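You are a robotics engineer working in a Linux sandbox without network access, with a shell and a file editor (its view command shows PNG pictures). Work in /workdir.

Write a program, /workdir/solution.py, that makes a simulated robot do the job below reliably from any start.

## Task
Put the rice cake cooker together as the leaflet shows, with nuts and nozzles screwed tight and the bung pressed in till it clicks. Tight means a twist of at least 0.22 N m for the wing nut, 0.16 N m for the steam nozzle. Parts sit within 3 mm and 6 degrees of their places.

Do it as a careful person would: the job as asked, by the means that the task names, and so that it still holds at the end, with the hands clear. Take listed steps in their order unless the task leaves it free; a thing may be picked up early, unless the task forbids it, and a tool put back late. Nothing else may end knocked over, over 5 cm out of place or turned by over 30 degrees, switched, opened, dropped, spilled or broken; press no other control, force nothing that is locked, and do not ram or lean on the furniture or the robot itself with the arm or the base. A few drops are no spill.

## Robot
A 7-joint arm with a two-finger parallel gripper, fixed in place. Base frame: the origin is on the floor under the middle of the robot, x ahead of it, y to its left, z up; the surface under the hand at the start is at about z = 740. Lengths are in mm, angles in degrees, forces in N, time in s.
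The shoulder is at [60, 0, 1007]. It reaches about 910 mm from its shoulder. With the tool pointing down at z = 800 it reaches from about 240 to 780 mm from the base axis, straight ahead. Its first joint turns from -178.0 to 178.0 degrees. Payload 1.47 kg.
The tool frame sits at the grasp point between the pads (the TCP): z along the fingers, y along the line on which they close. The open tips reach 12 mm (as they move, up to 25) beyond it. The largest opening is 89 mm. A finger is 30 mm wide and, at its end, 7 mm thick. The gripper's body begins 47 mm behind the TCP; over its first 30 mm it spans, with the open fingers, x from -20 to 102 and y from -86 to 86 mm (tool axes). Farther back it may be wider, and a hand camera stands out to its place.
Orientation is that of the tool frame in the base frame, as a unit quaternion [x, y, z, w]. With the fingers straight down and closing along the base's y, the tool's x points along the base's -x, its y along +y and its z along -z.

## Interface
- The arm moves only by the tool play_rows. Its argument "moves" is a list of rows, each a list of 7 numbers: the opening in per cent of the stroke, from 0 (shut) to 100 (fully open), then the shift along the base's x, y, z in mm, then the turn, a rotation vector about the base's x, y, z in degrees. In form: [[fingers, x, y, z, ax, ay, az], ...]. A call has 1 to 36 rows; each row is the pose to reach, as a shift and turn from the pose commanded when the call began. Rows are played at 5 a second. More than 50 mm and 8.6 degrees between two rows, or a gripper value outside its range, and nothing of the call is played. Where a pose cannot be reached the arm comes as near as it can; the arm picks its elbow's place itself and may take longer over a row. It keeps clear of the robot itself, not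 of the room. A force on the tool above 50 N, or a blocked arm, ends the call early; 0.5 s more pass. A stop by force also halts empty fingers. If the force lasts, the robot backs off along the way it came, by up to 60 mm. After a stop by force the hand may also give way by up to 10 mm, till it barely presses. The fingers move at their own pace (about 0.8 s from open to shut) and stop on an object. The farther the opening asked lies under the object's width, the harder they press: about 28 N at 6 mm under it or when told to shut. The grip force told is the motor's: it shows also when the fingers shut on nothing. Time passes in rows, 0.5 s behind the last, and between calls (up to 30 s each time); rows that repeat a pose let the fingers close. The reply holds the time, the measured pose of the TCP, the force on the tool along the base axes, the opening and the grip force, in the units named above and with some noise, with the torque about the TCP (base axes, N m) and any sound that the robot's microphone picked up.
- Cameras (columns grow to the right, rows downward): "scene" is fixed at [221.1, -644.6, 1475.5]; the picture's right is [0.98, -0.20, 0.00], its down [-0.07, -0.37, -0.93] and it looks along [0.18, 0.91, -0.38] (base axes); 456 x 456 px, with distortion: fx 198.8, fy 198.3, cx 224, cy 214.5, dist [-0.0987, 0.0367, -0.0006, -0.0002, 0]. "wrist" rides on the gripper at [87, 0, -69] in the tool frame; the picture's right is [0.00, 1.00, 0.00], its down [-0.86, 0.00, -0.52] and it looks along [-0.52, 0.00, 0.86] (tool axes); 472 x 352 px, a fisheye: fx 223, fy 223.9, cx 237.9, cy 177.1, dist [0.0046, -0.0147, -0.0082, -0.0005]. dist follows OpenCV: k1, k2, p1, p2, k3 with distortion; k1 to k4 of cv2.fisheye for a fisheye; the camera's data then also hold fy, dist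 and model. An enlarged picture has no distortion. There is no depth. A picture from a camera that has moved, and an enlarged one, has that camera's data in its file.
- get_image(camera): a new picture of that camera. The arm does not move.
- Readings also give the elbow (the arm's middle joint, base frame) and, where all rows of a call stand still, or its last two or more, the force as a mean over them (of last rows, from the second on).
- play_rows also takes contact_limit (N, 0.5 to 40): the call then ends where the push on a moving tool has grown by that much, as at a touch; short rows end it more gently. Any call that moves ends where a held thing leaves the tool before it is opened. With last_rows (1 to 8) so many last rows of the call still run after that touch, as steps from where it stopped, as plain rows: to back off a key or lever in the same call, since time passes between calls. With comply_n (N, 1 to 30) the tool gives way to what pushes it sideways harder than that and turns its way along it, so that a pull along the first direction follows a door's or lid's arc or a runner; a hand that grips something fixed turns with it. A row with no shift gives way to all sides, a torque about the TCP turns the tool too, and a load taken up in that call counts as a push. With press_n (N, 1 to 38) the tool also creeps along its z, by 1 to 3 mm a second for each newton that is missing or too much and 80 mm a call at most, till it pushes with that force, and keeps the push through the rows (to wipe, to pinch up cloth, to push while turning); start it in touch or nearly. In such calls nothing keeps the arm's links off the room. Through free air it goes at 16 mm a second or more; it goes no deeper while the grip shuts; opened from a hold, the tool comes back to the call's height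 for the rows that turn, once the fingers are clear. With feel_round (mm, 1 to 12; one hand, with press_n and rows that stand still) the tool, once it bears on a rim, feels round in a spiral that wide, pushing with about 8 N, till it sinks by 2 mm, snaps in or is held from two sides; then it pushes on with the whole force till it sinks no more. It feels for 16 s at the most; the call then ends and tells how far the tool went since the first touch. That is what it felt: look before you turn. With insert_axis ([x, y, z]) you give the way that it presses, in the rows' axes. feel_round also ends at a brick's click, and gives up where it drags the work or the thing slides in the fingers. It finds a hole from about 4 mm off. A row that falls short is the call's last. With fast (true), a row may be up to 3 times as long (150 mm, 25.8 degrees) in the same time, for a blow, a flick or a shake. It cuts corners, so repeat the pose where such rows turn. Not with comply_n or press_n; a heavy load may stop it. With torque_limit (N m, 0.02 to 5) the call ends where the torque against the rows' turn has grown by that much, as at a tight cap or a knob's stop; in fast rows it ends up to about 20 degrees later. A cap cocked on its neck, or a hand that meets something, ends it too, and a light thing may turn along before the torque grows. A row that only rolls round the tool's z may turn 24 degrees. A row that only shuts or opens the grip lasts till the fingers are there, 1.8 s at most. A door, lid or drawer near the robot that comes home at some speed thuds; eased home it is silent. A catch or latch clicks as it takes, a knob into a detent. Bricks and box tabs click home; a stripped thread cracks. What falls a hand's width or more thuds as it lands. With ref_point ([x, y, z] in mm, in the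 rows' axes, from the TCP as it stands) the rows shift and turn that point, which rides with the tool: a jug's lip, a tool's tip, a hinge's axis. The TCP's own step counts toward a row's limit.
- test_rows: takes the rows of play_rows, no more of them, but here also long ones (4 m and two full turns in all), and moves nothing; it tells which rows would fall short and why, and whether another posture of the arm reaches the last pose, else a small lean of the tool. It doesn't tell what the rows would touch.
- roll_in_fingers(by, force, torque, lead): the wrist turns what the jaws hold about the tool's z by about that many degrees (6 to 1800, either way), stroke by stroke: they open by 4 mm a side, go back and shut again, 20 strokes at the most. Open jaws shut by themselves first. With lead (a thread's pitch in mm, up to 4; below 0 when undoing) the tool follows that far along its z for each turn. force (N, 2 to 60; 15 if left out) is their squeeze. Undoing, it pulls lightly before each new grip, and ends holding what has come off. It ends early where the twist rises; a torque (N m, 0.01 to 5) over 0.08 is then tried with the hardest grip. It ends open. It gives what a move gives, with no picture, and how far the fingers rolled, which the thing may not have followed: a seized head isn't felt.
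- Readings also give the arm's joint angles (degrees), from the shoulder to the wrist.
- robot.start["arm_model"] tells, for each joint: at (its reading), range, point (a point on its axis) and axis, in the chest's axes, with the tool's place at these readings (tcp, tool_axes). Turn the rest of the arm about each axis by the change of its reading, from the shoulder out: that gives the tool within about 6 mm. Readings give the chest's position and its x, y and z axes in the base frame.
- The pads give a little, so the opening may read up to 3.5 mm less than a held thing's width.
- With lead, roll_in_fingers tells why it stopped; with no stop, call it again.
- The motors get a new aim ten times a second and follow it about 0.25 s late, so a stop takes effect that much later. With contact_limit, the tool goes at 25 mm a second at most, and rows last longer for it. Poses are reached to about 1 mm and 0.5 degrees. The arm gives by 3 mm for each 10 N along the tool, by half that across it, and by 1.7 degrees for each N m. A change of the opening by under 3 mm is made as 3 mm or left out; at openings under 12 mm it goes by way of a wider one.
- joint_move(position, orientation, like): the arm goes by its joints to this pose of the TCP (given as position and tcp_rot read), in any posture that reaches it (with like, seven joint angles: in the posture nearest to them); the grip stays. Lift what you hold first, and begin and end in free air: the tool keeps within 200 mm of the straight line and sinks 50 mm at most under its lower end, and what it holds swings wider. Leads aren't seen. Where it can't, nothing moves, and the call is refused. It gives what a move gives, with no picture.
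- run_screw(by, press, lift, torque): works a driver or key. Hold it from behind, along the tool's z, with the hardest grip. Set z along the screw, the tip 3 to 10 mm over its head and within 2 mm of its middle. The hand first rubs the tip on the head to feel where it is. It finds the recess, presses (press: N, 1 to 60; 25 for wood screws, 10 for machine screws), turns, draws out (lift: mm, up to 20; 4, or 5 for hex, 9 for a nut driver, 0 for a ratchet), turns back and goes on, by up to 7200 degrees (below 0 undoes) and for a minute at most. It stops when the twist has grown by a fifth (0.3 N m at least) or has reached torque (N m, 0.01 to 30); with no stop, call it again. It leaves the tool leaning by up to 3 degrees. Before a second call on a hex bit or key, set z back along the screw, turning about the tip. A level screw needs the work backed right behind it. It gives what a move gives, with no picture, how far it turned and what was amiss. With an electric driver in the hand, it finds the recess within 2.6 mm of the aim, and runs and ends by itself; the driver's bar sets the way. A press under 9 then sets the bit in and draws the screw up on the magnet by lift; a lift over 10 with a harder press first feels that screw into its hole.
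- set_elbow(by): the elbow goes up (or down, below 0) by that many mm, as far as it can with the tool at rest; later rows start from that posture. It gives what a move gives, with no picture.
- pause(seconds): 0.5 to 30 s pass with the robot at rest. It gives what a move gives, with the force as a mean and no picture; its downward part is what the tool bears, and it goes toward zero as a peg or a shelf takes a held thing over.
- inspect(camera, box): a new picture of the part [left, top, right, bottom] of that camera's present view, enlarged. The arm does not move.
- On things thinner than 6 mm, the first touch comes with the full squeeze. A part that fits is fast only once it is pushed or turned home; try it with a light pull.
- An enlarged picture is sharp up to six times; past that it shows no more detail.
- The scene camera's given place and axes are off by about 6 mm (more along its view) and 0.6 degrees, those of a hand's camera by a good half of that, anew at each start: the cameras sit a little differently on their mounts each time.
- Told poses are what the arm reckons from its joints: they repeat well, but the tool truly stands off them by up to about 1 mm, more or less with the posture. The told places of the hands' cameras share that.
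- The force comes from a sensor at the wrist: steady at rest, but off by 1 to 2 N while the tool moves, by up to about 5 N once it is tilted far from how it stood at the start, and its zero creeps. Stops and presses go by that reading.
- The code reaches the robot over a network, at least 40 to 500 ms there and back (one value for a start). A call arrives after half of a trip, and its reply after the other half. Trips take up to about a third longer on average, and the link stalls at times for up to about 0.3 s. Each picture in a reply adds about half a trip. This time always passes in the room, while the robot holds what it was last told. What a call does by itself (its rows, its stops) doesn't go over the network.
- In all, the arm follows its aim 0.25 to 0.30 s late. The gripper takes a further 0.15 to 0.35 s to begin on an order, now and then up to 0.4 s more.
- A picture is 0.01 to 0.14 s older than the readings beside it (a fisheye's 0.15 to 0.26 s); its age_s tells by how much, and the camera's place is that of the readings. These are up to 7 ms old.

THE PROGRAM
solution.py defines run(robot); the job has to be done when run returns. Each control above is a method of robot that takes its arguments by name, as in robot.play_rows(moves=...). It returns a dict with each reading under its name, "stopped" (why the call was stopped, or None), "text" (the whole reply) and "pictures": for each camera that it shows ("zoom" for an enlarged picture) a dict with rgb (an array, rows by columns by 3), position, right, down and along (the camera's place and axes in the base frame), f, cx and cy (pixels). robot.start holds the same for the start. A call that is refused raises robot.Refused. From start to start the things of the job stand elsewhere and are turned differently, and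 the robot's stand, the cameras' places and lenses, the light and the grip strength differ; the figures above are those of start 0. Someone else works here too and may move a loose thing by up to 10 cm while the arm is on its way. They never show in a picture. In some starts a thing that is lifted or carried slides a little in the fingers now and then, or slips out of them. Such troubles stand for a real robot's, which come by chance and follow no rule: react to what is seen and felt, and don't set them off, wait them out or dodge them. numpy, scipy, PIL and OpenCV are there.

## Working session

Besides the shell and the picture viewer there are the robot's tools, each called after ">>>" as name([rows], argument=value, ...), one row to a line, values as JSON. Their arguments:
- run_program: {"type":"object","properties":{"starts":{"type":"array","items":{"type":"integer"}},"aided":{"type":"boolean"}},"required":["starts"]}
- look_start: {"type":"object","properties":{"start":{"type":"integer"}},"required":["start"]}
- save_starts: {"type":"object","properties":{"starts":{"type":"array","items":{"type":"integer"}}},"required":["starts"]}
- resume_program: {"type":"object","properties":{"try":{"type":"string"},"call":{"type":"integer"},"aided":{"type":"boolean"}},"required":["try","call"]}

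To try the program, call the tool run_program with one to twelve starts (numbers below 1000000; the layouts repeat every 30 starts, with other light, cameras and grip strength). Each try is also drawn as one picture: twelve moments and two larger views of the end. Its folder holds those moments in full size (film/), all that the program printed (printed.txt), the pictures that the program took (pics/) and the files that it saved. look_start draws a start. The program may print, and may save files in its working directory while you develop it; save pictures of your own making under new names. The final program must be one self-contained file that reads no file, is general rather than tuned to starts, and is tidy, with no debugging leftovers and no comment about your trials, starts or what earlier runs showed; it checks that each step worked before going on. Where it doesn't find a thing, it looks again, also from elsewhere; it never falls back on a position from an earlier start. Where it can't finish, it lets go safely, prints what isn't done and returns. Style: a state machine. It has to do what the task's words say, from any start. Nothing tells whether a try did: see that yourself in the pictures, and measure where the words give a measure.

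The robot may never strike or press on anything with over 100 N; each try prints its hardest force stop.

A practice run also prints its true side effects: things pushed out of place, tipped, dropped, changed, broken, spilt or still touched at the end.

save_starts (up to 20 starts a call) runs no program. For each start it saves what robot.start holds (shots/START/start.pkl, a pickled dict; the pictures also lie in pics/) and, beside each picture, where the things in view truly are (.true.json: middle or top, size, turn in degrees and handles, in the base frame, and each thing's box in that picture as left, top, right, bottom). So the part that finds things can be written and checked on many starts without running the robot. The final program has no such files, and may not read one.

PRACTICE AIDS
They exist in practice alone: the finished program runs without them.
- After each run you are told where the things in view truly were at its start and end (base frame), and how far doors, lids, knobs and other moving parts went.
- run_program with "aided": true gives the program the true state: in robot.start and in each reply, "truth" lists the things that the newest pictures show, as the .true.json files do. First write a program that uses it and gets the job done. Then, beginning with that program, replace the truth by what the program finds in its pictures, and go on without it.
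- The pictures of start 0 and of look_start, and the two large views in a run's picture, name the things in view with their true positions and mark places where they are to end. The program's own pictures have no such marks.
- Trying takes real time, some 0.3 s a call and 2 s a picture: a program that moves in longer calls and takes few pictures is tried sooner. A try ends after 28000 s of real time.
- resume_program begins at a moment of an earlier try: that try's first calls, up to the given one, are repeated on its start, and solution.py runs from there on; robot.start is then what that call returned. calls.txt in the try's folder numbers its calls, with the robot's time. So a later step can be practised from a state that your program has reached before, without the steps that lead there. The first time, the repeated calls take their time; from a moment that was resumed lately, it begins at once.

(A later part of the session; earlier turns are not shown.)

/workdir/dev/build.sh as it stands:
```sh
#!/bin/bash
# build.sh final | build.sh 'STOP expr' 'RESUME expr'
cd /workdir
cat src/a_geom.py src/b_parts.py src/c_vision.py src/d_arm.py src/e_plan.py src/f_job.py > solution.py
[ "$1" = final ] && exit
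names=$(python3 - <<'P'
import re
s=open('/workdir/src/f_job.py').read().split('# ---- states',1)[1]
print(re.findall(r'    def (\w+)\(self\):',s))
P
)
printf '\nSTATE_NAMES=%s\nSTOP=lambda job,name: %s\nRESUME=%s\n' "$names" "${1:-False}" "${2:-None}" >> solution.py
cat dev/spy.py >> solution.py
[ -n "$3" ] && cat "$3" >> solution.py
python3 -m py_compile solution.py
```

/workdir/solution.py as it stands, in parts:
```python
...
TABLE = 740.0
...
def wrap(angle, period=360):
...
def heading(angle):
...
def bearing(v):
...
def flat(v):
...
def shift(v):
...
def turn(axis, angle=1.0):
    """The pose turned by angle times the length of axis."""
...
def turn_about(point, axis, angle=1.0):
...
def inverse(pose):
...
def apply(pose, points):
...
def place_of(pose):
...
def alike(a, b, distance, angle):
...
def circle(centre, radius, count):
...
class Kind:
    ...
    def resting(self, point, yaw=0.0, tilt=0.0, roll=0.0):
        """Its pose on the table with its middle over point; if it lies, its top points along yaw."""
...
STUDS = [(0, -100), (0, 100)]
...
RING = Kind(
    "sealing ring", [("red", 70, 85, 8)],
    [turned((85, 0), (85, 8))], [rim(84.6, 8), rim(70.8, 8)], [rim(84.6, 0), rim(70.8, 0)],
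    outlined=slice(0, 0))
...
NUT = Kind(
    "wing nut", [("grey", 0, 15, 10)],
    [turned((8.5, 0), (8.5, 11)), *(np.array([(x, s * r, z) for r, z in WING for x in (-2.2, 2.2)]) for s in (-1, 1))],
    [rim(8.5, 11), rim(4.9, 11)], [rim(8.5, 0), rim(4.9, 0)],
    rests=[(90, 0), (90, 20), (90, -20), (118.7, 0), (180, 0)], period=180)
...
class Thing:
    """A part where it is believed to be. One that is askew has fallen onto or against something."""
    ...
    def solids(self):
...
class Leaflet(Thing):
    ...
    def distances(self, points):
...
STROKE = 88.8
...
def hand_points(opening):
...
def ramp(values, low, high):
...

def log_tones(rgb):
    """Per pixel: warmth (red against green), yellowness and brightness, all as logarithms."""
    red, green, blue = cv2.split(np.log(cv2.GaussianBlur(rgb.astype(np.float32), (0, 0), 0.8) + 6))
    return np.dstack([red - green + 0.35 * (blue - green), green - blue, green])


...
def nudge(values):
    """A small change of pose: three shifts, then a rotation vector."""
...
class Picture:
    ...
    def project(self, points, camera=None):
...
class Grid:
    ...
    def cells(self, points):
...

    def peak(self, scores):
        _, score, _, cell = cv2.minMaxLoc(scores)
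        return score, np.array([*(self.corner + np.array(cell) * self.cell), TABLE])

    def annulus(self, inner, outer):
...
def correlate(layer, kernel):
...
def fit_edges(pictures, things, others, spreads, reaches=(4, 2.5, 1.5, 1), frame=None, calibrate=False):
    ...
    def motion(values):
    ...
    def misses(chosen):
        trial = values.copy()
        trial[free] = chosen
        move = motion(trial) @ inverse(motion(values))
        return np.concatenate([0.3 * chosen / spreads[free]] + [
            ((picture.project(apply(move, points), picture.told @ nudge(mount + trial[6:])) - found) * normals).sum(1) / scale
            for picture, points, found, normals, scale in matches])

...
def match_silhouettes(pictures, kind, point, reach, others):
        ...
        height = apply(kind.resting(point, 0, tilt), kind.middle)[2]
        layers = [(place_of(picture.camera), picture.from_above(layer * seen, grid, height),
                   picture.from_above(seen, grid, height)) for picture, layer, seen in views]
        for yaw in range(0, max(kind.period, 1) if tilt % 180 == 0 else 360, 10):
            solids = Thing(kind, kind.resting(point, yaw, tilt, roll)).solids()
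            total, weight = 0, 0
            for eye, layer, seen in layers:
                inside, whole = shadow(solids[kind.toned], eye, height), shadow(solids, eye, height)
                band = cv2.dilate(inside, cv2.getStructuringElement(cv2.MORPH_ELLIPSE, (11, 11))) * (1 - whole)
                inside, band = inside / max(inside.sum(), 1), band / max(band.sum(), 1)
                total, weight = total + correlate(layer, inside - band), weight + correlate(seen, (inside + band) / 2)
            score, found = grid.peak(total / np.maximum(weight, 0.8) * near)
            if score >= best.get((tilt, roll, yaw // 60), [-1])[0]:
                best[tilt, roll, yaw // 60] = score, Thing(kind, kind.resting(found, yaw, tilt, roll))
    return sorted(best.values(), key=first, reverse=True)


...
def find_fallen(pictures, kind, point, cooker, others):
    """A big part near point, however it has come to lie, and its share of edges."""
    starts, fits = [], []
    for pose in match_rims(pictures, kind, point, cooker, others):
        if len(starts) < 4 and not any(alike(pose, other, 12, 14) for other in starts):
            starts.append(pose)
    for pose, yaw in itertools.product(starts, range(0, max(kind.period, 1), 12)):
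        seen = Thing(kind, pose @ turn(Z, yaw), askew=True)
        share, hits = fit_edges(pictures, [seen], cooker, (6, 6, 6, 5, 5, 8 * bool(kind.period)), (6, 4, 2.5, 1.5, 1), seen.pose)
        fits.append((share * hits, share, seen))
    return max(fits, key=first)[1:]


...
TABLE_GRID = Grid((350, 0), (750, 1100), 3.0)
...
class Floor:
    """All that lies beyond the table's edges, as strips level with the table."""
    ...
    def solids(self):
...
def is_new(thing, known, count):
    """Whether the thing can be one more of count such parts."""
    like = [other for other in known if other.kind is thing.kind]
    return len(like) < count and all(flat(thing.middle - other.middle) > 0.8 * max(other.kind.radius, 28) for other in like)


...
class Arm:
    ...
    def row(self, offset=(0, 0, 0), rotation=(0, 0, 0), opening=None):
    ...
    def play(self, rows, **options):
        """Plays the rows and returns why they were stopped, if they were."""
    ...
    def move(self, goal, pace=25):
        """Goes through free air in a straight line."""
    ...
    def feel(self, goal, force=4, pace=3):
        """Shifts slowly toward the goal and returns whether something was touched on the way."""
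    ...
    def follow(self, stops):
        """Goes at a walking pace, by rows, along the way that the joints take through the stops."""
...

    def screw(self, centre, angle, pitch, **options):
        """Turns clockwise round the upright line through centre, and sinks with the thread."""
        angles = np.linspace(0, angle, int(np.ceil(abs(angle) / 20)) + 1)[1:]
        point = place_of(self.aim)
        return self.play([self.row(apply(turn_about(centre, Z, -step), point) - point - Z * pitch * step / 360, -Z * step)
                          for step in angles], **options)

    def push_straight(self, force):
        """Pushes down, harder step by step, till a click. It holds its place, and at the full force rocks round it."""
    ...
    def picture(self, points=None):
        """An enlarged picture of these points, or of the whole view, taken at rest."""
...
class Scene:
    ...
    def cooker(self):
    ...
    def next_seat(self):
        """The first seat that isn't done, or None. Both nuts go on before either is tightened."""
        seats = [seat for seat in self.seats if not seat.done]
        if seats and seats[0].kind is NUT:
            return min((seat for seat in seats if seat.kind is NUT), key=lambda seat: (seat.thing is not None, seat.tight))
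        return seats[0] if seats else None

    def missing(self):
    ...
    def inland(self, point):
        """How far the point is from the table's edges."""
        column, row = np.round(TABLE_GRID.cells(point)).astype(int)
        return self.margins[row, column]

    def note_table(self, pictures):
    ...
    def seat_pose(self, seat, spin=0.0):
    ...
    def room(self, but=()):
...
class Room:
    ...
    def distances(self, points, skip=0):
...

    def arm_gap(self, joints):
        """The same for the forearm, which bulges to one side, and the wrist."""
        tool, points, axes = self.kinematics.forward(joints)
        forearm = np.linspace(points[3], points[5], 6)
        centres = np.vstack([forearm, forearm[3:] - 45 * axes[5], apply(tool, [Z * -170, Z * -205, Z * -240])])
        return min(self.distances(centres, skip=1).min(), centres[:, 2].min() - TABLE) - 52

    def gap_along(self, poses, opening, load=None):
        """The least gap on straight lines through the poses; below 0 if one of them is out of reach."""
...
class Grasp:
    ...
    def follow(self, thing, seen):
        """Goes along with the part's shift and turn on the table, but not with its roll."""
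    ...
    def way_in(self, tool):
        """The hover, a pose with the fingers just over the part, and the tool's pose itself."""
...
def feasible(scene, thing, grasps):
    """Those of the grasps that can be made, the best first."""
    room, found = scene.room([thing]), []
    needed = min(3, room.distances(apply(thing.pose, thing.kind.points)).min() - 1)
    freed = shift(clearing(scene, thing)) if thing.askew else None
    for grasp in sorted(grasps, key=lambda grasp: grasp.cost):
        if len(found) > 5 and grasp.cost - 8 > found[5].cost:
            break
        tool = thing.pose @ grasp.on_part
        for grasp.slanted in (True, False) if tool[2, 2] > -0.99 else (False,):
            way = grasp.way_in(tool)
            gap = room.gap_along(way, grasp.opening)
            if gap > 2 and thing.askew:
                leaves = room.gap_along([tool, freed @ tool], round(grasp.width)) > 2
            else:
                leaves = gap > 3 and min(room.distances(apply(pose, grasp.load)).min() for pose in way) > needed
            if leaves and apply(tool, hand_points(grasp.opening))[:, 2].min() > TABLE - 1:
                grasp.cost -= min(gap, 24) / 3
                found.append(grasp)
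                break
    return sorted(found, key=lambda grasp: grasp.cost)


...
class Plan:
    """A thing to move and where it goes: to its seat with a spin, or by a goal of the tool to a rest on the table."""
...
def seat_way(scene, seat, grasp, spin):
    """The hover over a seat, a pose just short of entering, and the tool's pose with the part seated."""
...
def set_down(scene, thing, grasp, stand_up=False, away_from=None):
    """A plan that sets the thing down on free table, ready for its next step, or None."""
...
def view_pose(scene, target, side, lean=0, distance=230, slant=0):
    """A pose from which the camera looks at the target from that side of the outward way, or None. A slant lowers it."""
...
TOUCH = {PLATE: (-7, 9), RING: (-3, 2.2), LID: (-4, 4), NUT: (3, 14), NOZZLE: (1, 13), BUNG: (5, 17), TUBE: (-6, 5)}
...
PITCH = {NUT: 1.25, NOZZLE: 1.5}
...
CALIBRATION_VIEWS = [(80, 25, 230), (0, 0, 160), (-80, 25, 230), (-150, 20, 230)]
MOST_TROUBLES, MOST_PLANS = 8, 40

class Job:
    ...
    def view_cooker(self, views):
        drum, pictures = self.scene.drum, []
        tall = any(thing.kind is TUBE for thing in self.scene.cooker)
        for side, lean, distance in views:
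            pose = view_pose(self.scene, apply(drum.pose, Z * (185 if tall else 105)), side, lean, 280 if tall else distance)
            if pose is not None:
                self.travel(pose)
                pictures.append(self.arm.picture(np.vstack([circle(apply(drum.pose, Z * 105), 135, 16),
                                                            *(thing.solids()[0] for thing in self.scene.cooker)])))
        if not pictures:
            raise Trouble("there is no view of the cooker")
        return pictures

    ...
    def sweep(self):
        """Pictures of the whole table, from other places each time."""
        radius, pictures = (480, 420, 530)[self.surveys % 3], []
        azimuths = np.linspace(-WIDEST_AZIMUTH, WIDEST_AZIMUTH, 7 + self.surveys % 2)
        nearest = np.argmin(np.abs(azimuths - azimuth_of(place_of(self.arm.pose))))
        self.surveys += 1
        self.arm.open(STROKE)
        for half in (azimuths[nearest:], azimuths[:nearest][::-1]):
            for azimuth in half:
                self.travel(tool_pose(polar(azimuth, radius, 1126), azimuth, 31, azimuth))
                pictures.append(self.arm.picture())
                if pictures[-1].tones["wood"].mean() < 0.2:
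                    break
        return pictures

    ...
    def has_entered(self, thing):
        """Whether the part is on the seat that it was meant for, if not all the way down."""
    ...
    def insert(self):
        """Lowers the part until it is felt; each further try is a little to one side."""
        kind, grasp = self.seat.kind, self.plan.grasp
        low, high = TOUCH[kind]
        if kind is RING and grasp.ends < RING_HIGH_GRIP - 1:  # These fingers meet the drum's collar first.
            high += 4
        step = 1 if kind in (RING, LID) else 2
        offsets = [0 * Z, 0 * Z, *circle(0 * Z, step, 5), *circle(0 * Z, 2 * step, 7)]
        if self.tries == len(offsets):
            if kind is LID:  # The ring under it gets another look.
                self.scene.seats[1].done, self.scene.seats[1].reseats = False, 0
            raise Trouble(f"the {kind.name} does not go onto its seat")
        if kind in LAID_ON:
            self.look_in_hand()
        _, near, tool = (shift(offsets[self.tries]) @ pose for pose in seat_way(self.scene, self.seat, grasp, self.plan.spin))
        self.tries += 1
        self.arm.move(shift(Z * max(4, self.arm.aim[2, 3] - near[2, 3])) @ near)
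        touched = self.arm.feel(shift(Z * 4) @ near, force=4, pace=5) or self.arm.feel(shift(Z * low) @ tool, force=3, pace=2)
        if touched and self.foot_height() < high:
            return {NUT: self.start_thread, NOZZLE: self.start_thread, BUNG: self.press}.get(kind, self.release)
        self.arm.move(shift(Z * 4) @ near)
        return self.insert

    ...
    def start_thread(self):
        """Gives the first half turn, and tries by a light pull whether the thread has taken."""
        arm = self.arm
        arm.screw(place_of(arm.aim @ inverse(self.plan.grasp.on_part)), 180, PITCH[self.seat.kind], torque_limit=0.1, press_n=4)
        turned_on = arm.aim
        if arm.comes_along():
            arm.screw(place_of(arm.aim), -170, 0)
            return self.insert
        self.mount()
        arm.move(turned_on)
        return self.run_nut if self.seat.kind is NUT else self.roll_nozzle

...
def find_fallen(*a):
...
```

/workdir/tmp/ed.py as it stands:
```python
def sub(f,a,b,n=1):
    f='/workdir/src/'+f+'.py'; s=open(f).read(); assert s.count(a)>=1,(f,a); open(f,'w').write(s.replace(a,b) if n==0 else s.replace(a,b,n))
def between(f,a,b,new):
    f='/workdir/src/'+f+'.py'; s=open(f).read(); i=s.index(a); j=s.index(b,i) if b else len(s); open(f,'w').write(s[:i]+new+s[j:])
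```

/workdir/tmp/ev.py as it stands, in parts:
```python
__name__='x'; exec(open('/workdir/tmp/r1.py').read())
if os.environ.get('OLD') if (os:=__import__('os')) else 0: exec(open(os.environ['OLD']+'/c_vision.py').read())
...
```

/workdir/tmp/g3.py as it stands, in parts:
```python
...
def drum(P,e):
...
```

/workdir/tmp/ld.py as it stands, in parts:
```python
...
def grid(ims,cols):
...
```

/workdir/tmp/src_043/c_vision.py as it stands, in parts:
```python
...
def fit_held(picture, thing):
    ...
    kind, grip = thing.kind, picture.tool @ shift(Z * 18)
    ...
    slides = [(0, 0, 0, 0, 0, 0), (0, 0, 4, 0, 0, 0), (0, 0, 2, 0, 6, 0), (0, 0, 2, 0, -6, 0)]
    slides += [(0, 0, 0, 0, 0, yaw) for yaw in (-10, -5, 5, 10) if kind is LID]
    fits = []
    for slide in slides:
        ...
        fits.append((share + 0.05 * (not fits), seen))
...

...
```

```bash
cd /workdir; awk 'length>120{print FILENAME":"FNR": "length": "$0}' src/*.py
```

```text
src/b_parts.py:46: 132:     def __init__(self, name, marks, solids, rims=(), soles=(), outlined=slice(None), toned=slice(None), rests=(), period=0, bore=0):
src/b_parts.py:47: 121:         self.name, self.marks, self.solids, self.toned, self.period, self.bore = name, marks, solids, toned, period, bore
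src/b_parts.py:156: 124:         corners = np.array([(s * self.HALF_WIDTH, y, z) for y, z in ((0, 0), (self.LEAN_BACK, self.HEIGHT), (self.DEPTH, 0))
src/b_parts.py:182: 129:     elbow = [np.interp(opening, [0, 24, 40, 60, STROKE], values) for values in ([54, 64, 71, 78, 87], [-36, -40, -45, -51, -65])]
src/b_parts.py:184: 131:     linkage = np.array([(x, *point) for a, b in zip(linkage, linkage[1:]) for point in np.linspace(a, b, 4) for x in (-15, 0, 15)])
src/c_vision.py:46: 122:             corners = (square[:2] + square[2] * np.array([(1, 1), (1, -1), (-1, 1), (-1, -1)]) - self.centre) / self.focus
src/c_vision.py:78: 123:         wood = ramp(warm, 0.06, 0.13) * ramp(-warm, -0.44, -0.36) * ramp(yellow, -0.06, 0.02) * ramp(-yellow, -1.05, -0.85)
src/c_vision.py:87: 122:             "tan": ramp(-warm, -0.14, -0.08) * ramp(yellow, 0.12, 0.2) * ramp(-yellow, -0.6, -0.45) * ramp(light, 0, 0.3),
src/c_vision.py:195: 121:             rows.append(edge[[all(hull is own or cv2.pointPolygonTest(hull, tuple(pixel), True) < -1.5 for hull in hulls)
src/c_vision.py:238: 126:             ((picture.project(apply(move, points), picture.told @ nudge(mount + trial[6:])) - found) * normals).sum(1) / scale
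src/c_vision.py:272: 146:     slides += [(0, 0, -2, 0, pitch, 0) for pitch in (-6, 6, -13, 13, -21, 21)] + [(0, 0, 0, 0, 0, yaw) for yaw in (-10, -5, 5, 10) if kind is LID]
src/c_vision.py:357: 127:         seen.pose = seen.pose @ turn(Z, guess.yaw - seen.yaw + (wrap(seen.yaw - guess.yaw, kind.period) if kind.period else 0))
src/c_vision.py:425: 129:         share, hits = fit_edges(pictures, [seen], cooker, (6, 6, 6, 5, 5, 8 * bool(kind.period)), (6, 4, 2.5, 1.5, 1), seen.pose)
src/c_vision.py:539: 128:         blob = correlate(layer, TABLE_GRID.annulus(inner, outer)) - correlate(layer, TABLE_GRID.annulus(outer + 12, outer + 24))
src/c_vision.py:568: 144:                 at_edge = kind is NUT and not all(top[row, column] for column, row in TABLE_GRID.cells(circle(thing.middle, 20, 8)).astype(int))
src/c_vision.py:576: 124:     return len(like) < count and all(flat(thing.middle - other.middle) > 0.8 * max(other.kind.radius, 28) for other in like)
src/d_arm.py:93: 127:         """Goes briskly from one set of joint angles to another. What the robot refuses is halved, and at last done by rows."""
src/d_arm.py:122: 122:         return self.play([self.row(apply(turn_about(centre, Z, -step), point) - point - Z * pitch * step / 360, -Z * step)
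src/d_arm.py:140: 129:         """Turns anticlockwise with open fingers and shuts them. Pads that meet the wings' tips come again from farther round."""
src/e_plan.py:35: 123:             return min((seat for seat in seats if seat.kind is NUT), key=lambda seat: (seat.thing is not None, seat.tight))
src/e_plan.py:93: 125:         gaps = np.maximum(np.maximum(out - radius, bore - out), np.maximum(z - top, bottom - 8 - z)).min(axis=1, initial=120)
src/e_plan.py:152: 135:         sidesteps = [] if load is None else [heading(bearing(place_of(start) - self.drum.middle) + side) * 50 for side in (0, 55, -55)]
src/e_plan.py:238: 124:     """For each pair of points on a lying part: the spot under their middle, the bearing across them, and their distance."""
src/e_plan.py:346: 124:         if seat.kind is RING and min(flat(apply(inverse(scene.drum.pose), place_of(way[2]))[:2] - at) for at in STUDS) < 55:
src/e_plan.py:348: 129:         if room.gap_along(way, grasp.opening) > 3 and min(room.distances(apply(pose, grasp.load)).min() for pose in way[:2]) > 0:
src/e_plan.py:378: 124:         if flat(spot - thing.middle) < 60 and not stand_up or away_from is not None and flat(spot - away_from.middle) < 200:
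src/e_plan.py:384: 122:             tools = [turn(Z, outward + side - bearing(held[:3, 0])) @ held for side in (0, 50, -50, 100, -100, 150, -150)]
src/e_plan.py:428: 123:     room, points = scene.room(scene.cooker), np.vstack([points for thing in scene.cooker[:3] for points in thing.solids()])
src/e_plan.py:433: 143:         if scene.inland(scene.drum.middle + way) > 100 and min(room.distances(points + way * share).min() for share in (0.3, 0.6, 1)) > needed:
src/e_plan.py:473: 121:     """A pose from which the camera looks at the target from that side of the outward way, or None. A slant lowers it."""
src/e_plan.py:475: 136:     for farther, more in sorted(itertools.product((0, 40, 80, 120), (0, 10, 20, 30, -10)), key=lambda pair: pair[0] + 3 * abs(pair[1])):
src/f_job.py:77: 125:             pose = view_pose(self.scene, apply(drum.pose, Z * (185 if tall else 105)), side, lean, 280 if tall else distance)
src/f_job.py:147: 129:         same = flat(seen.middle - thing.middle) < 7 and abs(wrap(seen.yaw - thing.yaw)) < 12 and abs(seen.tilt - thing.tilt) < 10
src/f_job.py:150: 121:         return same and self.scene.room([thing]).gap_along(grasp.way_in(thing.pose @ grasp.on_part), grasp.opening) > 0.5
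src/f_job.py:198: 124:         open_gap, shut_gap = (apply(tool, hand_points(width))[:, 2].min() - TABLE for width in (grasp.opening, grasp.width))
src/f_job.py:243: 131:         for side, lean, slant in ((0, 25, 0), (50, 0, 10), (100, 0, 15), (150, 0, 10), (-150, 0, 10), (-100, 0, 15), (-50, 0, 10)):
src/f_job.py:248: 130:         share, seen = find_fallen(pictures, kind, point, scene.cooker, [Floor(scene.top), *scene.card]) if pictures else (0, None)
src/f_job.py:252: 144:         elif share > 0.45 and not (alike(seen.pose, kind.resting(seen.middle, seen.yaw), 3, 3) and flat(seen.middle - scene.drum.middle) > 230):
src/f_job.py:299: 127:             poses = (view_pose(scene, guess.middle, side, 10, 130 + 2 * guess.kind.radius) for side in (0, 70, -70, 140, -140))
src/f_job.py:418: 126:         _, near, tool = (shift(offsets[self.tries]) @ pose for pose in seat_way(self.scene, self.seat, grasp, self.plan.spin))
src/f_job.py:421: 126:         touched = self.arm.feel(shift(Z * 4) @ near, force=4, pace=5) or self.arm.feel(shift(Z * low) @ tool, force=3, pace=2)
src/f_job.py:468: 128:         arm.screw(place_of(arm.aim @ inverse(self.plan.grasp.on_part)), 180, PITCH[self.seat.kind], torque_limit=0.1, press_n=4)
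src/f_job.py:594: 126:         self.plan = set_down(self.scene, thing, grasp) or Plan(thing, grasp, goal=thing.pose @ grasp.on_part, rest=thing.pose)
```

```bash
cd /workdir; cat > tmp/tidy1.py <<'E'
import sys; sys.path.insert(0,'/workdir/tmp')
from ed import *
b,c,d,e,f='b_parts','c_vision','d_arm','e_plan','f_job'
sub(b,'''outlined=slice(None), toned=slice(None), rests=(), period=0, bore=0):
        self.name, self.marks, self.solids, self.toned, self.period, self.bore = name, marks, solids, toned, period, bore
''','''outlined=slice(None), toned=slice(None),
                 rests=(), period=0, bore=0):
        self.name, self.marks, self.solids = name, marks, solids
        self.toned, self.period, self.bore = toned, period, bore
''')
sub(b,'''        corners = np.array([(s * self.HALF_WIDTH, y, z) for y, z in ((0, 0), (self.LEAN_BACK, self.HEIGHT), (self.DEPTH, 0))
                            for s in (-1, 1)])
''','''        section = (0, 0), (self.LEAN_BACK, self.HEIGHT), (self.DEPTH, 0)
        corners = np.array([(s * self.HALF_WIDTH, y, z) for y, z in section for s in (-1, 1)])
''')
sub(b,'''    elbow = [np.interp(opening, [0, 24, 40, 60, STROKE], values) for values in ([54, 64, 71, 78, 87], [-36, -40, -45, -51, -65])]
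    linkage = [(inner, tip - 38), (inner + 18, tip - 38), (inner + 39, tip - 58), elbow, (52, elbow[1] - 30)]
    linkage = np.array([(x, *point) for a, b in zip(linkage, linkage[1:]) for point in np.linspace(a, b, 4) for x in (-15, 0, 15)])
''','''    knuckle = [np.interp(opening, [0, 24, 40, 60, STROKE], values)
               for values in ([54, 64, 71, 78, 87], [-36, -40, -45, -51, -65])]
    pins = [(inner, tip - 38), (inner + 18, tip - 38), (inner + 39, tip - 58), knuckle, (52, knuckle[1] - 30)]
    linkage = np.array([(x, *point) for a, b in zip(pins, pins[1:]) for point in np.linspace(a, b, 4)
                        for x in (-15, 0, 15)])
''')
sub(c,'''            corners = (square[:2] + square[2] * np.array([(1, 1), (1, -1), (-1, 1), (-1, -1)]) - self.centre) / self.focus
''','''            pixels = square[:2] + square[2] * np.array([(1, 1), (1, -1), (-1, 1), (-1, -1)])
            corners = (pixels - self.centre) / self.focus
''')
sub(c,'''def log_tones(rgb):''','''def band(values, low, full_from, full_to, high):
    return ramp(values, low, full_from) * ramp(-values, -high, -full_to)


def log_tones(rgb):''')
sub(c,'''        wood = ramp(warm, 0.06, 0.13) * ramp(-warm, -0.44, -0.36) * ramp(yellow, -0.06, 0.02) * ramp(-yellow, -1.05, -0.85)
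''','''        wood = band(warm, 0.06, 0.13, 0.36, 0.44) * band(yellow, -0.06, 0.02, 0.85, 1.05)
''')
sub(c,'''ramp(yellow, 0.12, 0.2) * ramp(-yellow, -0.6, -0.45)''','''band(yellow, 0.12, 0.2, 0.45, 0.6)''')
sub(c,'''                band = cv2.dilate(inside, cv2.getStructuringElement(cv2.MORPH_ELLIPSE, (11, 11))) * (1 - whole)
                inside, band = inside / max(inside.sum(), 1), band / max(band.sum(), 1)
                total, weight = total + correlate(layer, inside - band), weight + correlate(seen, (inside + band) / 2)
''','''                halo = cv2.dilate(inside, cv2.getStructuringElement(cv2.MORPH_ELLIPSE, (11, 11))) * (1 - whole)
                inside, halo = inside / max(inside.sum(), 1), halo / max(halo.sum(), 1)
                total, weight = total + correlate(layer, inside - halo), weight + correlate(seen, (inside + halo) / 2)
''')
sub(c,'''            rows.append(edge[[all(hull is own or cv2.pointPolygonTest(hull, tuple(pixel), True) < -1.5 for hull in hulls)
                              for pixel in picture.project(edge[:, :3])]])
''','''            outside = [all(hull is own or cv2.pointPolygonTest(hull, tuple(pixel), True) < -1.5 for hull in hulls)
                       for pixel in picture.project(edge[:, :3])]
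            rows.append(edge[outside])
''')
sub(c,'''        move = motion(trial) @ inverse(motion(values))
        return np.concatenate([0.3 * chosen / spreads[free]] + [
            ((picture.project(apply(move, points), picture.told @ nudge(mount + trial[6:])) - found) * normals).sum(1) / scale
''','''        move, on_mount = motion(trial) @ inverse(motion(values)), nudge(mount + trial[6:])
        return np.concatenate([0.3 * chosen / spreads[free]] + [
            ((picture.project(apply(move, points), picture.told @ on_mount) - found) * normals).sum(1) / scale
''')
sub(c,'''21)] + [(0, 0, 0, 0, 0, yaw) for yaw''','''21)]
    slides += [(0, 0, 0, 0, 0, yaw) for yaw''')
sub(c,'''        seen.pose = seen.pose @ turn(Z, guess.yaw - seen.yaw + (wrap(seen.yaw - guess.yaw, kind.period) if kind.period else 0))
''','''        yaw = guess.yaw + (wrap(seen.yaw - guess.yaw, kind.period) if kind.period else 0)
        seen.pose = seen.pose @ turn(Z, yaw - seen.yaw)
''')
sub(c,'''    starts, fits = [], []
    for pose in match_rims''','''    starts, fits, spreads = [], [], (6, 6, 6, 5, 5, 8 * bool(kind.period))
    for pose in match_rims''')
sub(c,'''cooker, (6, 6, 6, 5, 5, 8 * bool(kind.period)), (6, 4, 2.5, 1.5, 1), seen.pose)''','''cooker, spreads, (6, 4, 2.5, 1.5, 1), seen.pose)''')
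sub(c,'''        blob = correlate(layer, TABLE_GRID.annulus(inner, outer)) - correlate(layer, TABLE_GRID.annulus(outer + 12, outer + 24))
        scores = scores + blob.clip(0) * top
''','''        blob, halo = TABLE_GRID.annulus(inner, outer), TABLE_GRID.annulus(outer + 12, outer + 24)
        scores = scores + (correlate(layer, blob) - correlate(layer, halo)).clip(0) * top
''')
sub(c,'''                at_edge = kind is NUT and not all(top[row, column] for column, row in TABLE_GRID.cells(circle(thing.middle, 20, 8)).astype(int))
''','''                at_edge = kind is NUT and not TABLE_GRID.sample(top, circle(thing.middle, 20, 8)).all()
''')
sub(c,'''    def peak(self, scores):''','''    def sample(self, layer, points):
        """The layer's values under the points, and 0 off the grid."""
        return cv2.remap(layer, self.cells(points).astype(np.float32)[None], None, cv2.INTER_NEAREST)[0]

    def peak(self, scores):''')
sub(c,'''    like = [other for other in known if other.kind is thing.kind]
    return len(like) < count and all(flat(thing.middle - other.middle) > 0.8 * max(other.kind.radius, 28) for other in like)
''','''    like, apart = [other for other in known if other.kind is thing.kind], 0.8 * max(thing.kind.radius, 28)
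    return len(like) < count and all(flat(thing.middle - other.middle) > apart for other in like)
''')
sub(d,'''"""Goes briskly from one set of joint angles to another. What the robot refuses is halved, and at last done by rows."""''',
 '''"""Goes briskly between two sets of joint angles. A refused swing is halved, and at last done by rows."""''')
sub(d,'''        point = place_of(self.aim)
        return self.play([self.row(apply(turn_about(centre, Z, -step), point) - point - Z * pitch * step / 360, -Z * step)
                          for step in angles], **options)
''','''        point = place_of(self.aim)
        rows = [self.row(apply(turn_about(centre, Z, -angle), point) - point - Z * pitch * angle / 360, -Z * angle)
                for angle in angles]
        return self.play(rows, **options)
''')
sub(d,'''    def screw(self, centre, angle, pitch, **options):''','''    def screw(self, centre, by, pitch, **options):''')
sub(d,'''np.linspace(0, angle, int(np.ceil(abs(angle) / 20)) + 1)[1:]''','''np.linspace(0, by, int(np.ceil(abs(by) / 20)) + 1)[1:]''')
sub(d,'''"""Turns anticlockwise with open fingers and shuts them. Pads that meet the wings' tips come again from farther round."""''',
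 '''"""Turns anticlockwise with open fingers and shuts them; if they meet the wings' tips, it turns farther."""''')
sub(e,'''        if seats and seats[0].kind is NUT:
            return min((seat for seat in seats if seat.kind is NUT), key=lambda seat: (seat.thing is not None, seat.tight))
''','''        if seats and seats[0].kind is NUT:
            nuts = [seat for seat in seats if seat.kind is NUT]
            return min(nuts, key=lambda seat: (seat.thing is not None, seat.tight))
''')
sub(e,'''        column, row = np.round(TABLE_GRID.cells(point)).astype(int)
        return self.margins[row, column]
''','''        return TABLE_GRID.sample(self.margins, [point])[0]
''')
sub(e,'''        gaps = np.maximum(np.maximum(out - radius, bore - out), np.maximum(z - top, bottom - 8 - z)).min(axis=1, initial=120)
''','''        across, along = np.maximum(out - radius, bore - out), np.maximum(z - top, bottom - 8 - z)
        gaps = np.maximum(across, along).min(axis=1, initial=120)
''')
sub(e,'''        sidesteps = [] if load is None else [heading(bearing(place_of(start) - self.drum.middle) + side) * 50 for side in (0, 55, -55)]
''','''        sides = () if load is None else (0, 55, -55)
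        sidesteps = [heading(bearing(place_of(start) - self.drum.middle) + side) * 50 for side in sides]
''')
sub(e,'''"""For each pair of points on a lying part: the spot under their middle, the bearing across them, and their distance."""''',
 '''"""For each pair of points on a lying part: the spot under their middle, the bearing across, and the width."""''')
sub(e,'''        if seat.kind is RING and min(flat(apply(inverse(scene.drum.pose), place_of(way[2]))[:2] - at) for at in STUDS) < 55:
            continue
        if room.gap_along(way, grasp.opening) > 3 and min(room.distances(apply(pose, grasp.load)).min() for pose in way[:2]) > 0:
''','''        fingers = apply(inverse(scene.drum.pose), place_of(way[2]))[:2]
        if seat.kind is RING and min(flat(fingers - stud) for stud in STUDS) < 55:
            continue
        if room.gap_along(way, grasp.opening) > 3 and room.load_gap(way[:2], grasp.load) > 0:
''')
sub(e,'''min(room.distances(apply(pose, grasp.load)).min() for pose in way) > needed''','''room.load_gap(way, grasp.load) > needed''')
sub(e,'''    def arm_gap(self, joints):
        """The same for the forearm, which bulges to one side, and the wrist."""''','''    def load_gap(self, poses, load):
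        """The same for those points alone, at each of the poses."""
        return min(self.distances(apply(pose, load)).min() for pose in poses)

    def arm_gap(self, joints):
        """The same for the forearm, which bulges to one side, and the wrist."""''')
sub(e,'''        if flat(spot - thing.middle) < 60 and not stand_up or away_from is not None and flat(spot - away_from.middle) < 200:
            continue
''','''        if not stand_up and flat(spot - thing.middle) < 60 or away_from and flat(spot - away_from.middle) < 200:
            continue
''')
sub(e,'''            tools = [turn(Z, outward + side - bearing(held[:3, 0])) @ held for side in (0, 50, -50, 100, -100, 150, -150)]
''','''            tools = [turn(Z, outward + side - bearing(held[:3, 0])) @ held
                     for side in (0, 50, -50, 100, -100, 150, -150)]
''')
sub(e,'''    room, points = scene.room(scene.cooker), np.vstack([points for thing in scene.cooker[:3] for points in thing.solids()])
    points = np.vstack([points, *(circle(place_of(scene.drum.pose) + Z * z, 72, 36) for z in (10, 25, 50))])
''','''    room, walls = scene.room(scene.cooker), [circle(place_of(scene.drum.pose) + Z * z, 72, 36) for z in (10, 25, 50)]
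    points = np.vstack([solid for thing in scene.cooker[:3] for solid in thing.solids()] + walls)
''')
sub(e,'''        if scene.inland(scene.drum.middle + way) > 100 and min(room.distances(points + way * share).min() for share in (0.3, 0.6, 1)) > needed:
''','''        steps = [shift(way * share) for share in (0.3, 0.6, 1)]
        if scene.inland(scene.drum.middle + way) > 100 and room.load_gap(steps, points) > needed:
''')
sub(e,'''"""A pose from which the camera looks at the target from that side of the outward way, or None. A slant lowers it."""''',
 '''"""A pose with the camera on that side of the outward way, looking at the target, or None. A slant lowers it."""''')
sub(e,'''    for farther, more in sorted(itertools.product((0, 40, 80, 120), (0, 10, 20, 30, -10)), key=lambda pair: pair[0] + 3 * abs(pair[1])):
''','''    changes = itertools.product((0, 40, 80, 120), (0, 10, 20, 30, -10))
    for farther, more in sorted(changes, key=lambda change: change[0] + 3 * abs(change[1])):
''')
sub(f,'''        for side, lean, distance in views:
            pose = view_pose(self.scene, apply(drum.pose, Z * (185 if tall else 105)), side, lean, 280 if tall else distance)
''','''        target = apply(drum.pose, Z * (185 if tall else 105))
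        for side, lean, distance in views:
            pose = view_pose(self.scene, target, side, lean, 280 if tall else distance)
''')
sub(f,'''        same = flat(seen.middle - thing.middle) < 7 and abs(wrap(seen.yaw - thing.yaw)) < 12 and abs(seen.tilt - thing.tilt) < 10
        grasp.follow(thing, seen)
        thing.pose = seen.pose
        return same and self.scene.room([thing]).gap_along(grasp.way_in(thing.pose @ grasp.on_part), grasp.opening) > 0.5
''','''        unturned = abs(wrap(seen.yaw - thing.yaw)) < 12 and abs(seen.tilt - thing.tilt) < 10
        same = unturned and flat(seen.middle - thing.middle) < 7
        grasp.follow(thing, seen)
        thing.pose = seen.pose
        way = grasp.way_in(thing.pose @ grasp.on_part)
        return same and self.scene.room([thing]).gap_along(way, grasp.opening) > 0.5
''')
sub(f,'''        open_gap, shut_gap = (apply(tool, hand_points(width))[:, 2].min() - TABLE for width in (grasp.opening, grasp.width))
''','''        open_gap, shut_gap = (apply(tool, hand_points(width))[:, 2].min() - TABLE
                              for width in (grasp.opening, grasp.width))
''')
sub(f,'''        for side, lean, slant in ((0, 25, 0), (50, 0, 10), (100, 0, 15), (150, 0, 10), (-150, 0, 10), (-100, 0, 15), (-50, 0, 10)):
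''','''        for side, lean, slant in FALLEN_VIEWS:
''')
sub(f,'''MOST_TROUBLES, MOST_PLANS''','''# Views of the place where a big part fell: the camera's side, the tool's lean and its slant.
FALLEN_VIEWS = [(0, 25, 0), (50, 0, 10), (100, 0, 15), (150, 0, 10), (-150, 0, 10), (-100, 0, 15), (-50, 0, 10)]
MOST_TROUBLES, MOST_PLANS''')
sub(f,'''        share, seen = find_fallen(pictures, kind, point, scene.cooker, [Floor(scene.top), *scene.card]) if pictures else (0, None)
        self.fallen = None
        if share > 0.45 and self.has_entered(seen):
            self.seat.thing, self.seat.plan = Thing(kind, scene.seat_pose(self.seat, self.plan.spin)), self.plan
        elif share > 0.45 and not (alike(seen.pose, kind.resting(seen.middle, seen.yaw), 3, 3) and flat(seen.middle - scene.drum.middle) > 230):
            self.fallen = seen
''','''        self.fallen, others = None, [Floor(scene.top), *scene.card]
        share, seen = find_fallen(pictures, kind, point, scene.cooker, others) if pictures else (0, None)
        if share <= 0.45:
            return self.find_cooker
        level = alike(seen.pose, kind.resting(seen.middle, seen.yaw), 3, 3)
        if self.has_entered(seen):
            self.seat.thing, self.seat.plan = Thing(kind, scene.seat_pose(self.seat, self.plan.spin)), self.plan
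        elif not level or flat(seen.middle - scene.drum.middle) <= 230:
            self.fallen = seen
''')
sub(f,'''            poses = (view_pose(scene, guess.middle, side, 10, 130 + 2 * guess.kind.radius) for side in (0, 70, -70, 140, -140))
''','''            distance = 130 + 2 * guess.kind.radius
            poses = (view_pose(scene, guess.middle, side, 10, distance) for side in (0, 70, -70, 140, -140))
''')
sub(f,'''        _, near, tool = (shift(offsets[self.tries]) @ pose for pose in seat_way(self.scene, self.seat, grasp, self.plan.spin))
        self.tries += 1
        self.arm.move(shift(Z * max(4, self.arm.aim[2, 3] - near[2, 3])) @ near)
        touched = self.arm.feel(shift(Z * 4) @ near, force=4, pace=5) or self.arm.feel(shift(Z * low) @ tool, force=3, pace=2)
''','''        _, near, tool = shift(offsets[self.tries]) @ seat_way(self.scene, self.seat, grasp, self.plan.spin)
        self.tries += 1
        arm.move(shift(Z * max(4, arm.aim[2, 3] - near[2, 3])) @ near)
        touched = arm.feel(shift(Z * 4) @ near, force=4, pace=5) or arm.feel(shift(Z * low) @ tool, force=3, pace=2)
''')
sub(f,'''        kind, grasp = self.seat.kind, self.plan.grasp
        low, high = TOUCH[kind]''','''        arm, kind, grasp = self.arm, self.seat.kind, self.plan.grasp
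        low, high = TOUCH[kind]''')
sub(f,'''        self.arm.move(shift(Z * 4) @ near)
        return self.insert''','''        arm.move(shift(Z * 4) @ near)
        return self.insert''')
sub(f,'''        arm = self.arm
        arm.screw(place_of(arm.aim @ inverse(self.plan.grasp.on_part)), 180, PITCH[self.seat.kind], torque_limit=0.1, press_n=4)
''','''        arm = self.arm
        centre = place_of(arm.aim @ inverse(self.plan.grasp.on_part))
        arm.screw(centre, 180, PITCH[self.seat.kind], torque_limit=0.1, press_n=4)
''')
sub(f,'''        self.plan = set_down(self.scene, thing, grasp) or Plan(thing, grasp, goal=thing.pose @ grasp.on_part, rest=thing.pose)
''','''        whence = Plan(thing, grasp, goal=thing.pose @ grasp.on_part, rest=thing.pose)
        self.plan = set_down(self.scene, thing, grasp) or whence
''')
sub(f,'(480, 420, 530)[self.surveys % 3]','(480, 420, 450)[self.surveys % 3]')
E
python3 tmp/tidy1.py && dev/build.sh final && awk 'length>120{print FILENAME":"FNR": "length": "$0}' src/*.py; python3 -c "
import solution as s, numpy as np
print(s.TABLE_GRID.sample(np.ones(s.TABLE_GRID.size[::-1],np.float32)*3,[np.array([1,2,3.])])[0], s.TABLE_GRID.sample(np.ones(s.TABLE_GRID.size[::-1],np.uint8),s.circle([1100,0,0],20,8)))
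a,b,c=s.shift([1,2,3])@[np.eye(4)]*3 if False else s.shift([1,2,3])@[np.eye(4),np.eye(4),np.eye(4)]; print(a)
"; cat tmp/ev.py | head -50
```

```text
3.0 [0 0 1 1 1 1 1 0]
[[1. 0. 0. 1.]
 [0. 1. 0. 2.]
 [0. 0. 1. 3.]
 [0. 0. 0. 1.]]
__name__='x'; exec(open('/workdir/tmp/r1.py').read())
if os.environ.get('OLD') if (os:=__import__('os')) else 0: exec(open(os.environ['OLD']+'/c_vision.py').read())
tot=dict(n=0,miss=0,doubt=0,false=0,fd=0)
for run in sys.argv[1:]:
    d=L(run); ks=sorted(d['states'])
    text=open(f'/workdir/runs/{run}/log.txt').read()
    sv=[int(x) for x in re.findall(r'== #(\d+) \S+ survey',text)]; fc=[int(x) for x in re.findall(r'== #(\d+) \S+ (?:find_cooker|look_round)',text)]; ts=[int(x) for x in re.findall(r'== #(\d+) \S+ take_stock',text)]
    for a in sv:
        b=min([x for x in fc if x>a],default=None); c=min([x for x in ts if x>a],default=None)
        if c is None: continue
        name,s,sc,lens=scene_at(d,c+1)
        ns=[n for n,(nm,kw,r) in enumerate(d['log'],1+d['n0']) if nm=='inspect' and a<n<=b]
        P=[pic(d,n,lens) for n in ns]
        T={}
        for n in ns:
            for u in d['log'][n-1-d['n0']][2].get('truth',[]):
                if u['name'] in NAMES and u['centre'][2]<800 and not NAMES[u['name']].big: T[(u['name'],tuple(np.round(np.array(u['centre'][:2])/8)))]=u
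        sc.note_table(P)
        f,dd=find_loose(P,sc.missing(),sc.cooker+sc.card,sc.top)
        near=lambda t,u: t.kind is NAMES[u['name']] and flat(t.middle-u['centre'])<20
        msg=[]
        for u in T.values():
            tot['n']+=1
            if not any(near(t,u) for t in f):
                k='doubt' if any(near(t,u) for t in dd) else 'miss'; tot[k]+=1
                if k=='miss': msg.append(f"miss {u['name']} {u['centre']}")
        for t in f:
            if not t.kind.big and not any(near(t,u) for u in T.values()): tot['false']+=1; msg.append(f'false {t.kind.name} {t.middle.round()}')
        tot['fd']+=sum(not any(near(t,u) for u in T.values()) for t in dd)
        if msg: print(run,c,msg,flush=True)
print(tot)
```

```bash
cd /workdir; python3 tmp/ev.py 055_start164 055_start168 2>&1 | tail -5; dev/build.sh False None; cat dev/spy.py | head -70
```

```text
055_start168 221 ['miss wing nut [270.0, 10.0, 748.0]']
{'n': 98, 'miss': 1, 'doubt': 11, 'false': 0, 'fd': 20}


# ================= dev harness
import pickle, time, traceback, os, builtins
LOG=[]; OUT=open('log.txt','w')
def say(*a): print(*a,file=OUT,flush=True)
def r1(v,n=1): return np.round(np.asarray(v,float),n).tolist()
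NAMES={'cooker drum':DRUM,'splash plate':PLATE,'sealing ring':RING,'cooker lid':LID,'bamboo tube':TUBE,'wing nut':NUT,'steam nozzle':NOZZLE,'filler bung':BUNG}
KINDS={k.name:k for k in NAMES.values()}
CALLS=[0]; CAP=1700
class Spy:
    def __init__(s,robot): s.r=robot; s.start=robot.start; s.Refused=robot.Refused; s.n=0; s.truth=[]; s.t=0
    def __getattr__(s,name):
        def call(**kw):
            s.n+=1; CALLS[0]+=1
            if CALLS[0]>CAP: raise Stop()
            try: r=getattr(s.r,name)(**kw)
            except s.r.Refused as e:
                say(f'  #{s.n} {name} REFUSED {e} {kw if name=="joint_move" else ""}'); s.n-=1; raise
            k={a:b for a,b in r.items() if a!='pictures'}
            k['pictures']={c:{**p,'rgb':cv2.imencode('.png',p['rgb'])[1]} for c,p in r.get('pictures',{}).items()}
            LOG.append((name,kw,k))
            if r.get('truth'): s.truth=r['truth']
            if 'position' in r and (name!='pause'):
                s.t=r['time']; o={a:b for a,b in kw.items() if a not in('moves','position','orientation','like')}
                extra={a:b for a,b in r.items() if not a.startswith('stopped') and a not in('text','time','position','tcp_rot','gripper_width','grip_force','contact_force','mean force','moment','joint angles','truth','pictures','elbow','chest position','chest axes','stopped','arm_model',"joints allow a turn about the tool's z of")}
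                say(f"  #{s.n} t{r['time']} {name[:4]} {len(kw.get('moves',[])) or ''} {r1(kw['moves'][-1]) if 'moves' in kw else ''} {o or ''} p{r['position']} w{r['gripper_width']} F{r.get('mean force') or r['contact_force']} M{r['moment'][2]} q{[round(x) for x in r['joint angles']]} {(r['stopped'] or '').split(';')[0]} {extra or ''}")
            return r
        return call
def terr(t):
    c=t.middle if t.kind is not DRUM else apply(t.pose,[-3.2,0,60])
    U=[u for u in SPY.truth if NAMES.get(u['name']) is t.kind]
    if not U: return 'no truth'
    u=min(U,key=lambda u:np.linalg.norm(c-u['centre']))
    return f"err{r1(c-u['centre'])} yaw{round(wrap(t.yaw-u['yaw']+(90 if t.kind is NUT else 0),t.kind.period),1) if t.kind.period else ''} tilt {t.tilt:.0f}/{u['tilt']}"
_fit=fit_edges; QUIET=[]; _fh=fit_held
def fit_held(picture,thing,others):
    QUIET.append(1); r=_fh(picture,thing,others); QUIET.pop(); g=picture.tool@shift(Z*18); m=inverse(g)@r[1].pose@inverse(thing.pose)@g
    say(f"    HELD #{SPY.n} {thing.kind.name} share {r[0]:.2f} slid {r1(m[:3,3])} {r1(rotation_between(np.eye(4),m))} before {terr(thing)} after {terr(r[1])}")
    return r
def fit_edges(pictures,things,others,spreads,*a,**k):
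    if QUIET: return _fit(pictures,things,others,spreads,*a,**k)
    before=things[0].pose; m=things[0].middle; b=terr(things[0]); r=_fit(pictures,things,others,spreads,*a,**k)
    say(f"    FIT #{SPY.n} {things[0].kind.name}x{len(things)} {len(pictures)}pic spr{spreads[2]} share {r[0]:.2f} hits {r[1]} moved {r1(things[0].middle-m)} {r1(rotation_between(before,things[0].pose))} before {b} after {terr(things[0])}"+(f' mount {r1(pictures[0].lens.mount,2)}' if k.get('calibrate') else ''))
    return r
_rec=recognise; _fs=fit_seated; _fl=find_loose
def recognise(pictures,guess,reach,others):
    QUIET.append(1); r=_rec(pictures,guess,reach,others); QUIET.pop()
    say(f"    REC #{SPY.n} {guess.kind.name} {r[0]:.2f} moved {r1(r[1].middle-guess.middle)} {wrap(r[1].yaw-guess.yaw):.0f} {terr(r[1])}")
    return r
def fit_seated(pictures,thing,others):
    QUIET.append(1); r=_fs(pictures,thing,others); QUIET.pop()
    say(f"    SEATED #{SPY.n} {thing.kind.name} {r[0]:.2f} off {r1(r[1].middle-thing.middle)} tilt {r[1].tilt:.1f} nominal {terr(thing)}")
    return r
_ff=find_fallen
def find_fallen(*a):
    QUIET.append(1); r=_ff(*a); QUIET.pop()
    say(f"    FALLEN #{SPY.n} {r[1].kind.name} {len(a[0])}pic {r[0]:.2f} at {r1(r[1].middle,0)} {terr(r[1])}")
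    return r
def find_loose(*a):
    r=_fl(*a)
    say(f"    LOOSE #{SPY.n}",*[f"{t.kind.name[-4:]}{r1(t.middle[:2],0)}t{t.tilt:.0f}" for t in r[0]],'| doubt',*[f"{t.kind.name[-4:]}{r1(t.middle[:2],0)}" for t in r[1]])
    return r
def dump(job):
    sc=job.scene; T=lambda t:None if t is None else (t.kind.name,t.pose,t.askew)
    p=job.plan; every=sc.things()
    return dict(aim=job.arm.aim,mount=job.arm.lens.mount,asked=job.arm.asked,held_width=job.arm.held_width,top=sc.top,leaflet=None if sc.leaflet is None else sc.leaflet.pose,
        drum=T(sc.drum),loose=[T(t) for t in sc.loose],seats=[(T(s.thing),{a:b for a,b in vars(s).items() if a not in('kind','thing','place','plan')}) for s in sc.seats],
        seat=None if job.seat not in sc.seats else sc.seats.index(job.seat),held=job.held is not None,
        plan=None if p is None or p.thing not in every else (every.index(p.thing),{**vars(p.grasp),'kind':p.grasp.kind.name},p.spin,p.goal,p.rest),
```

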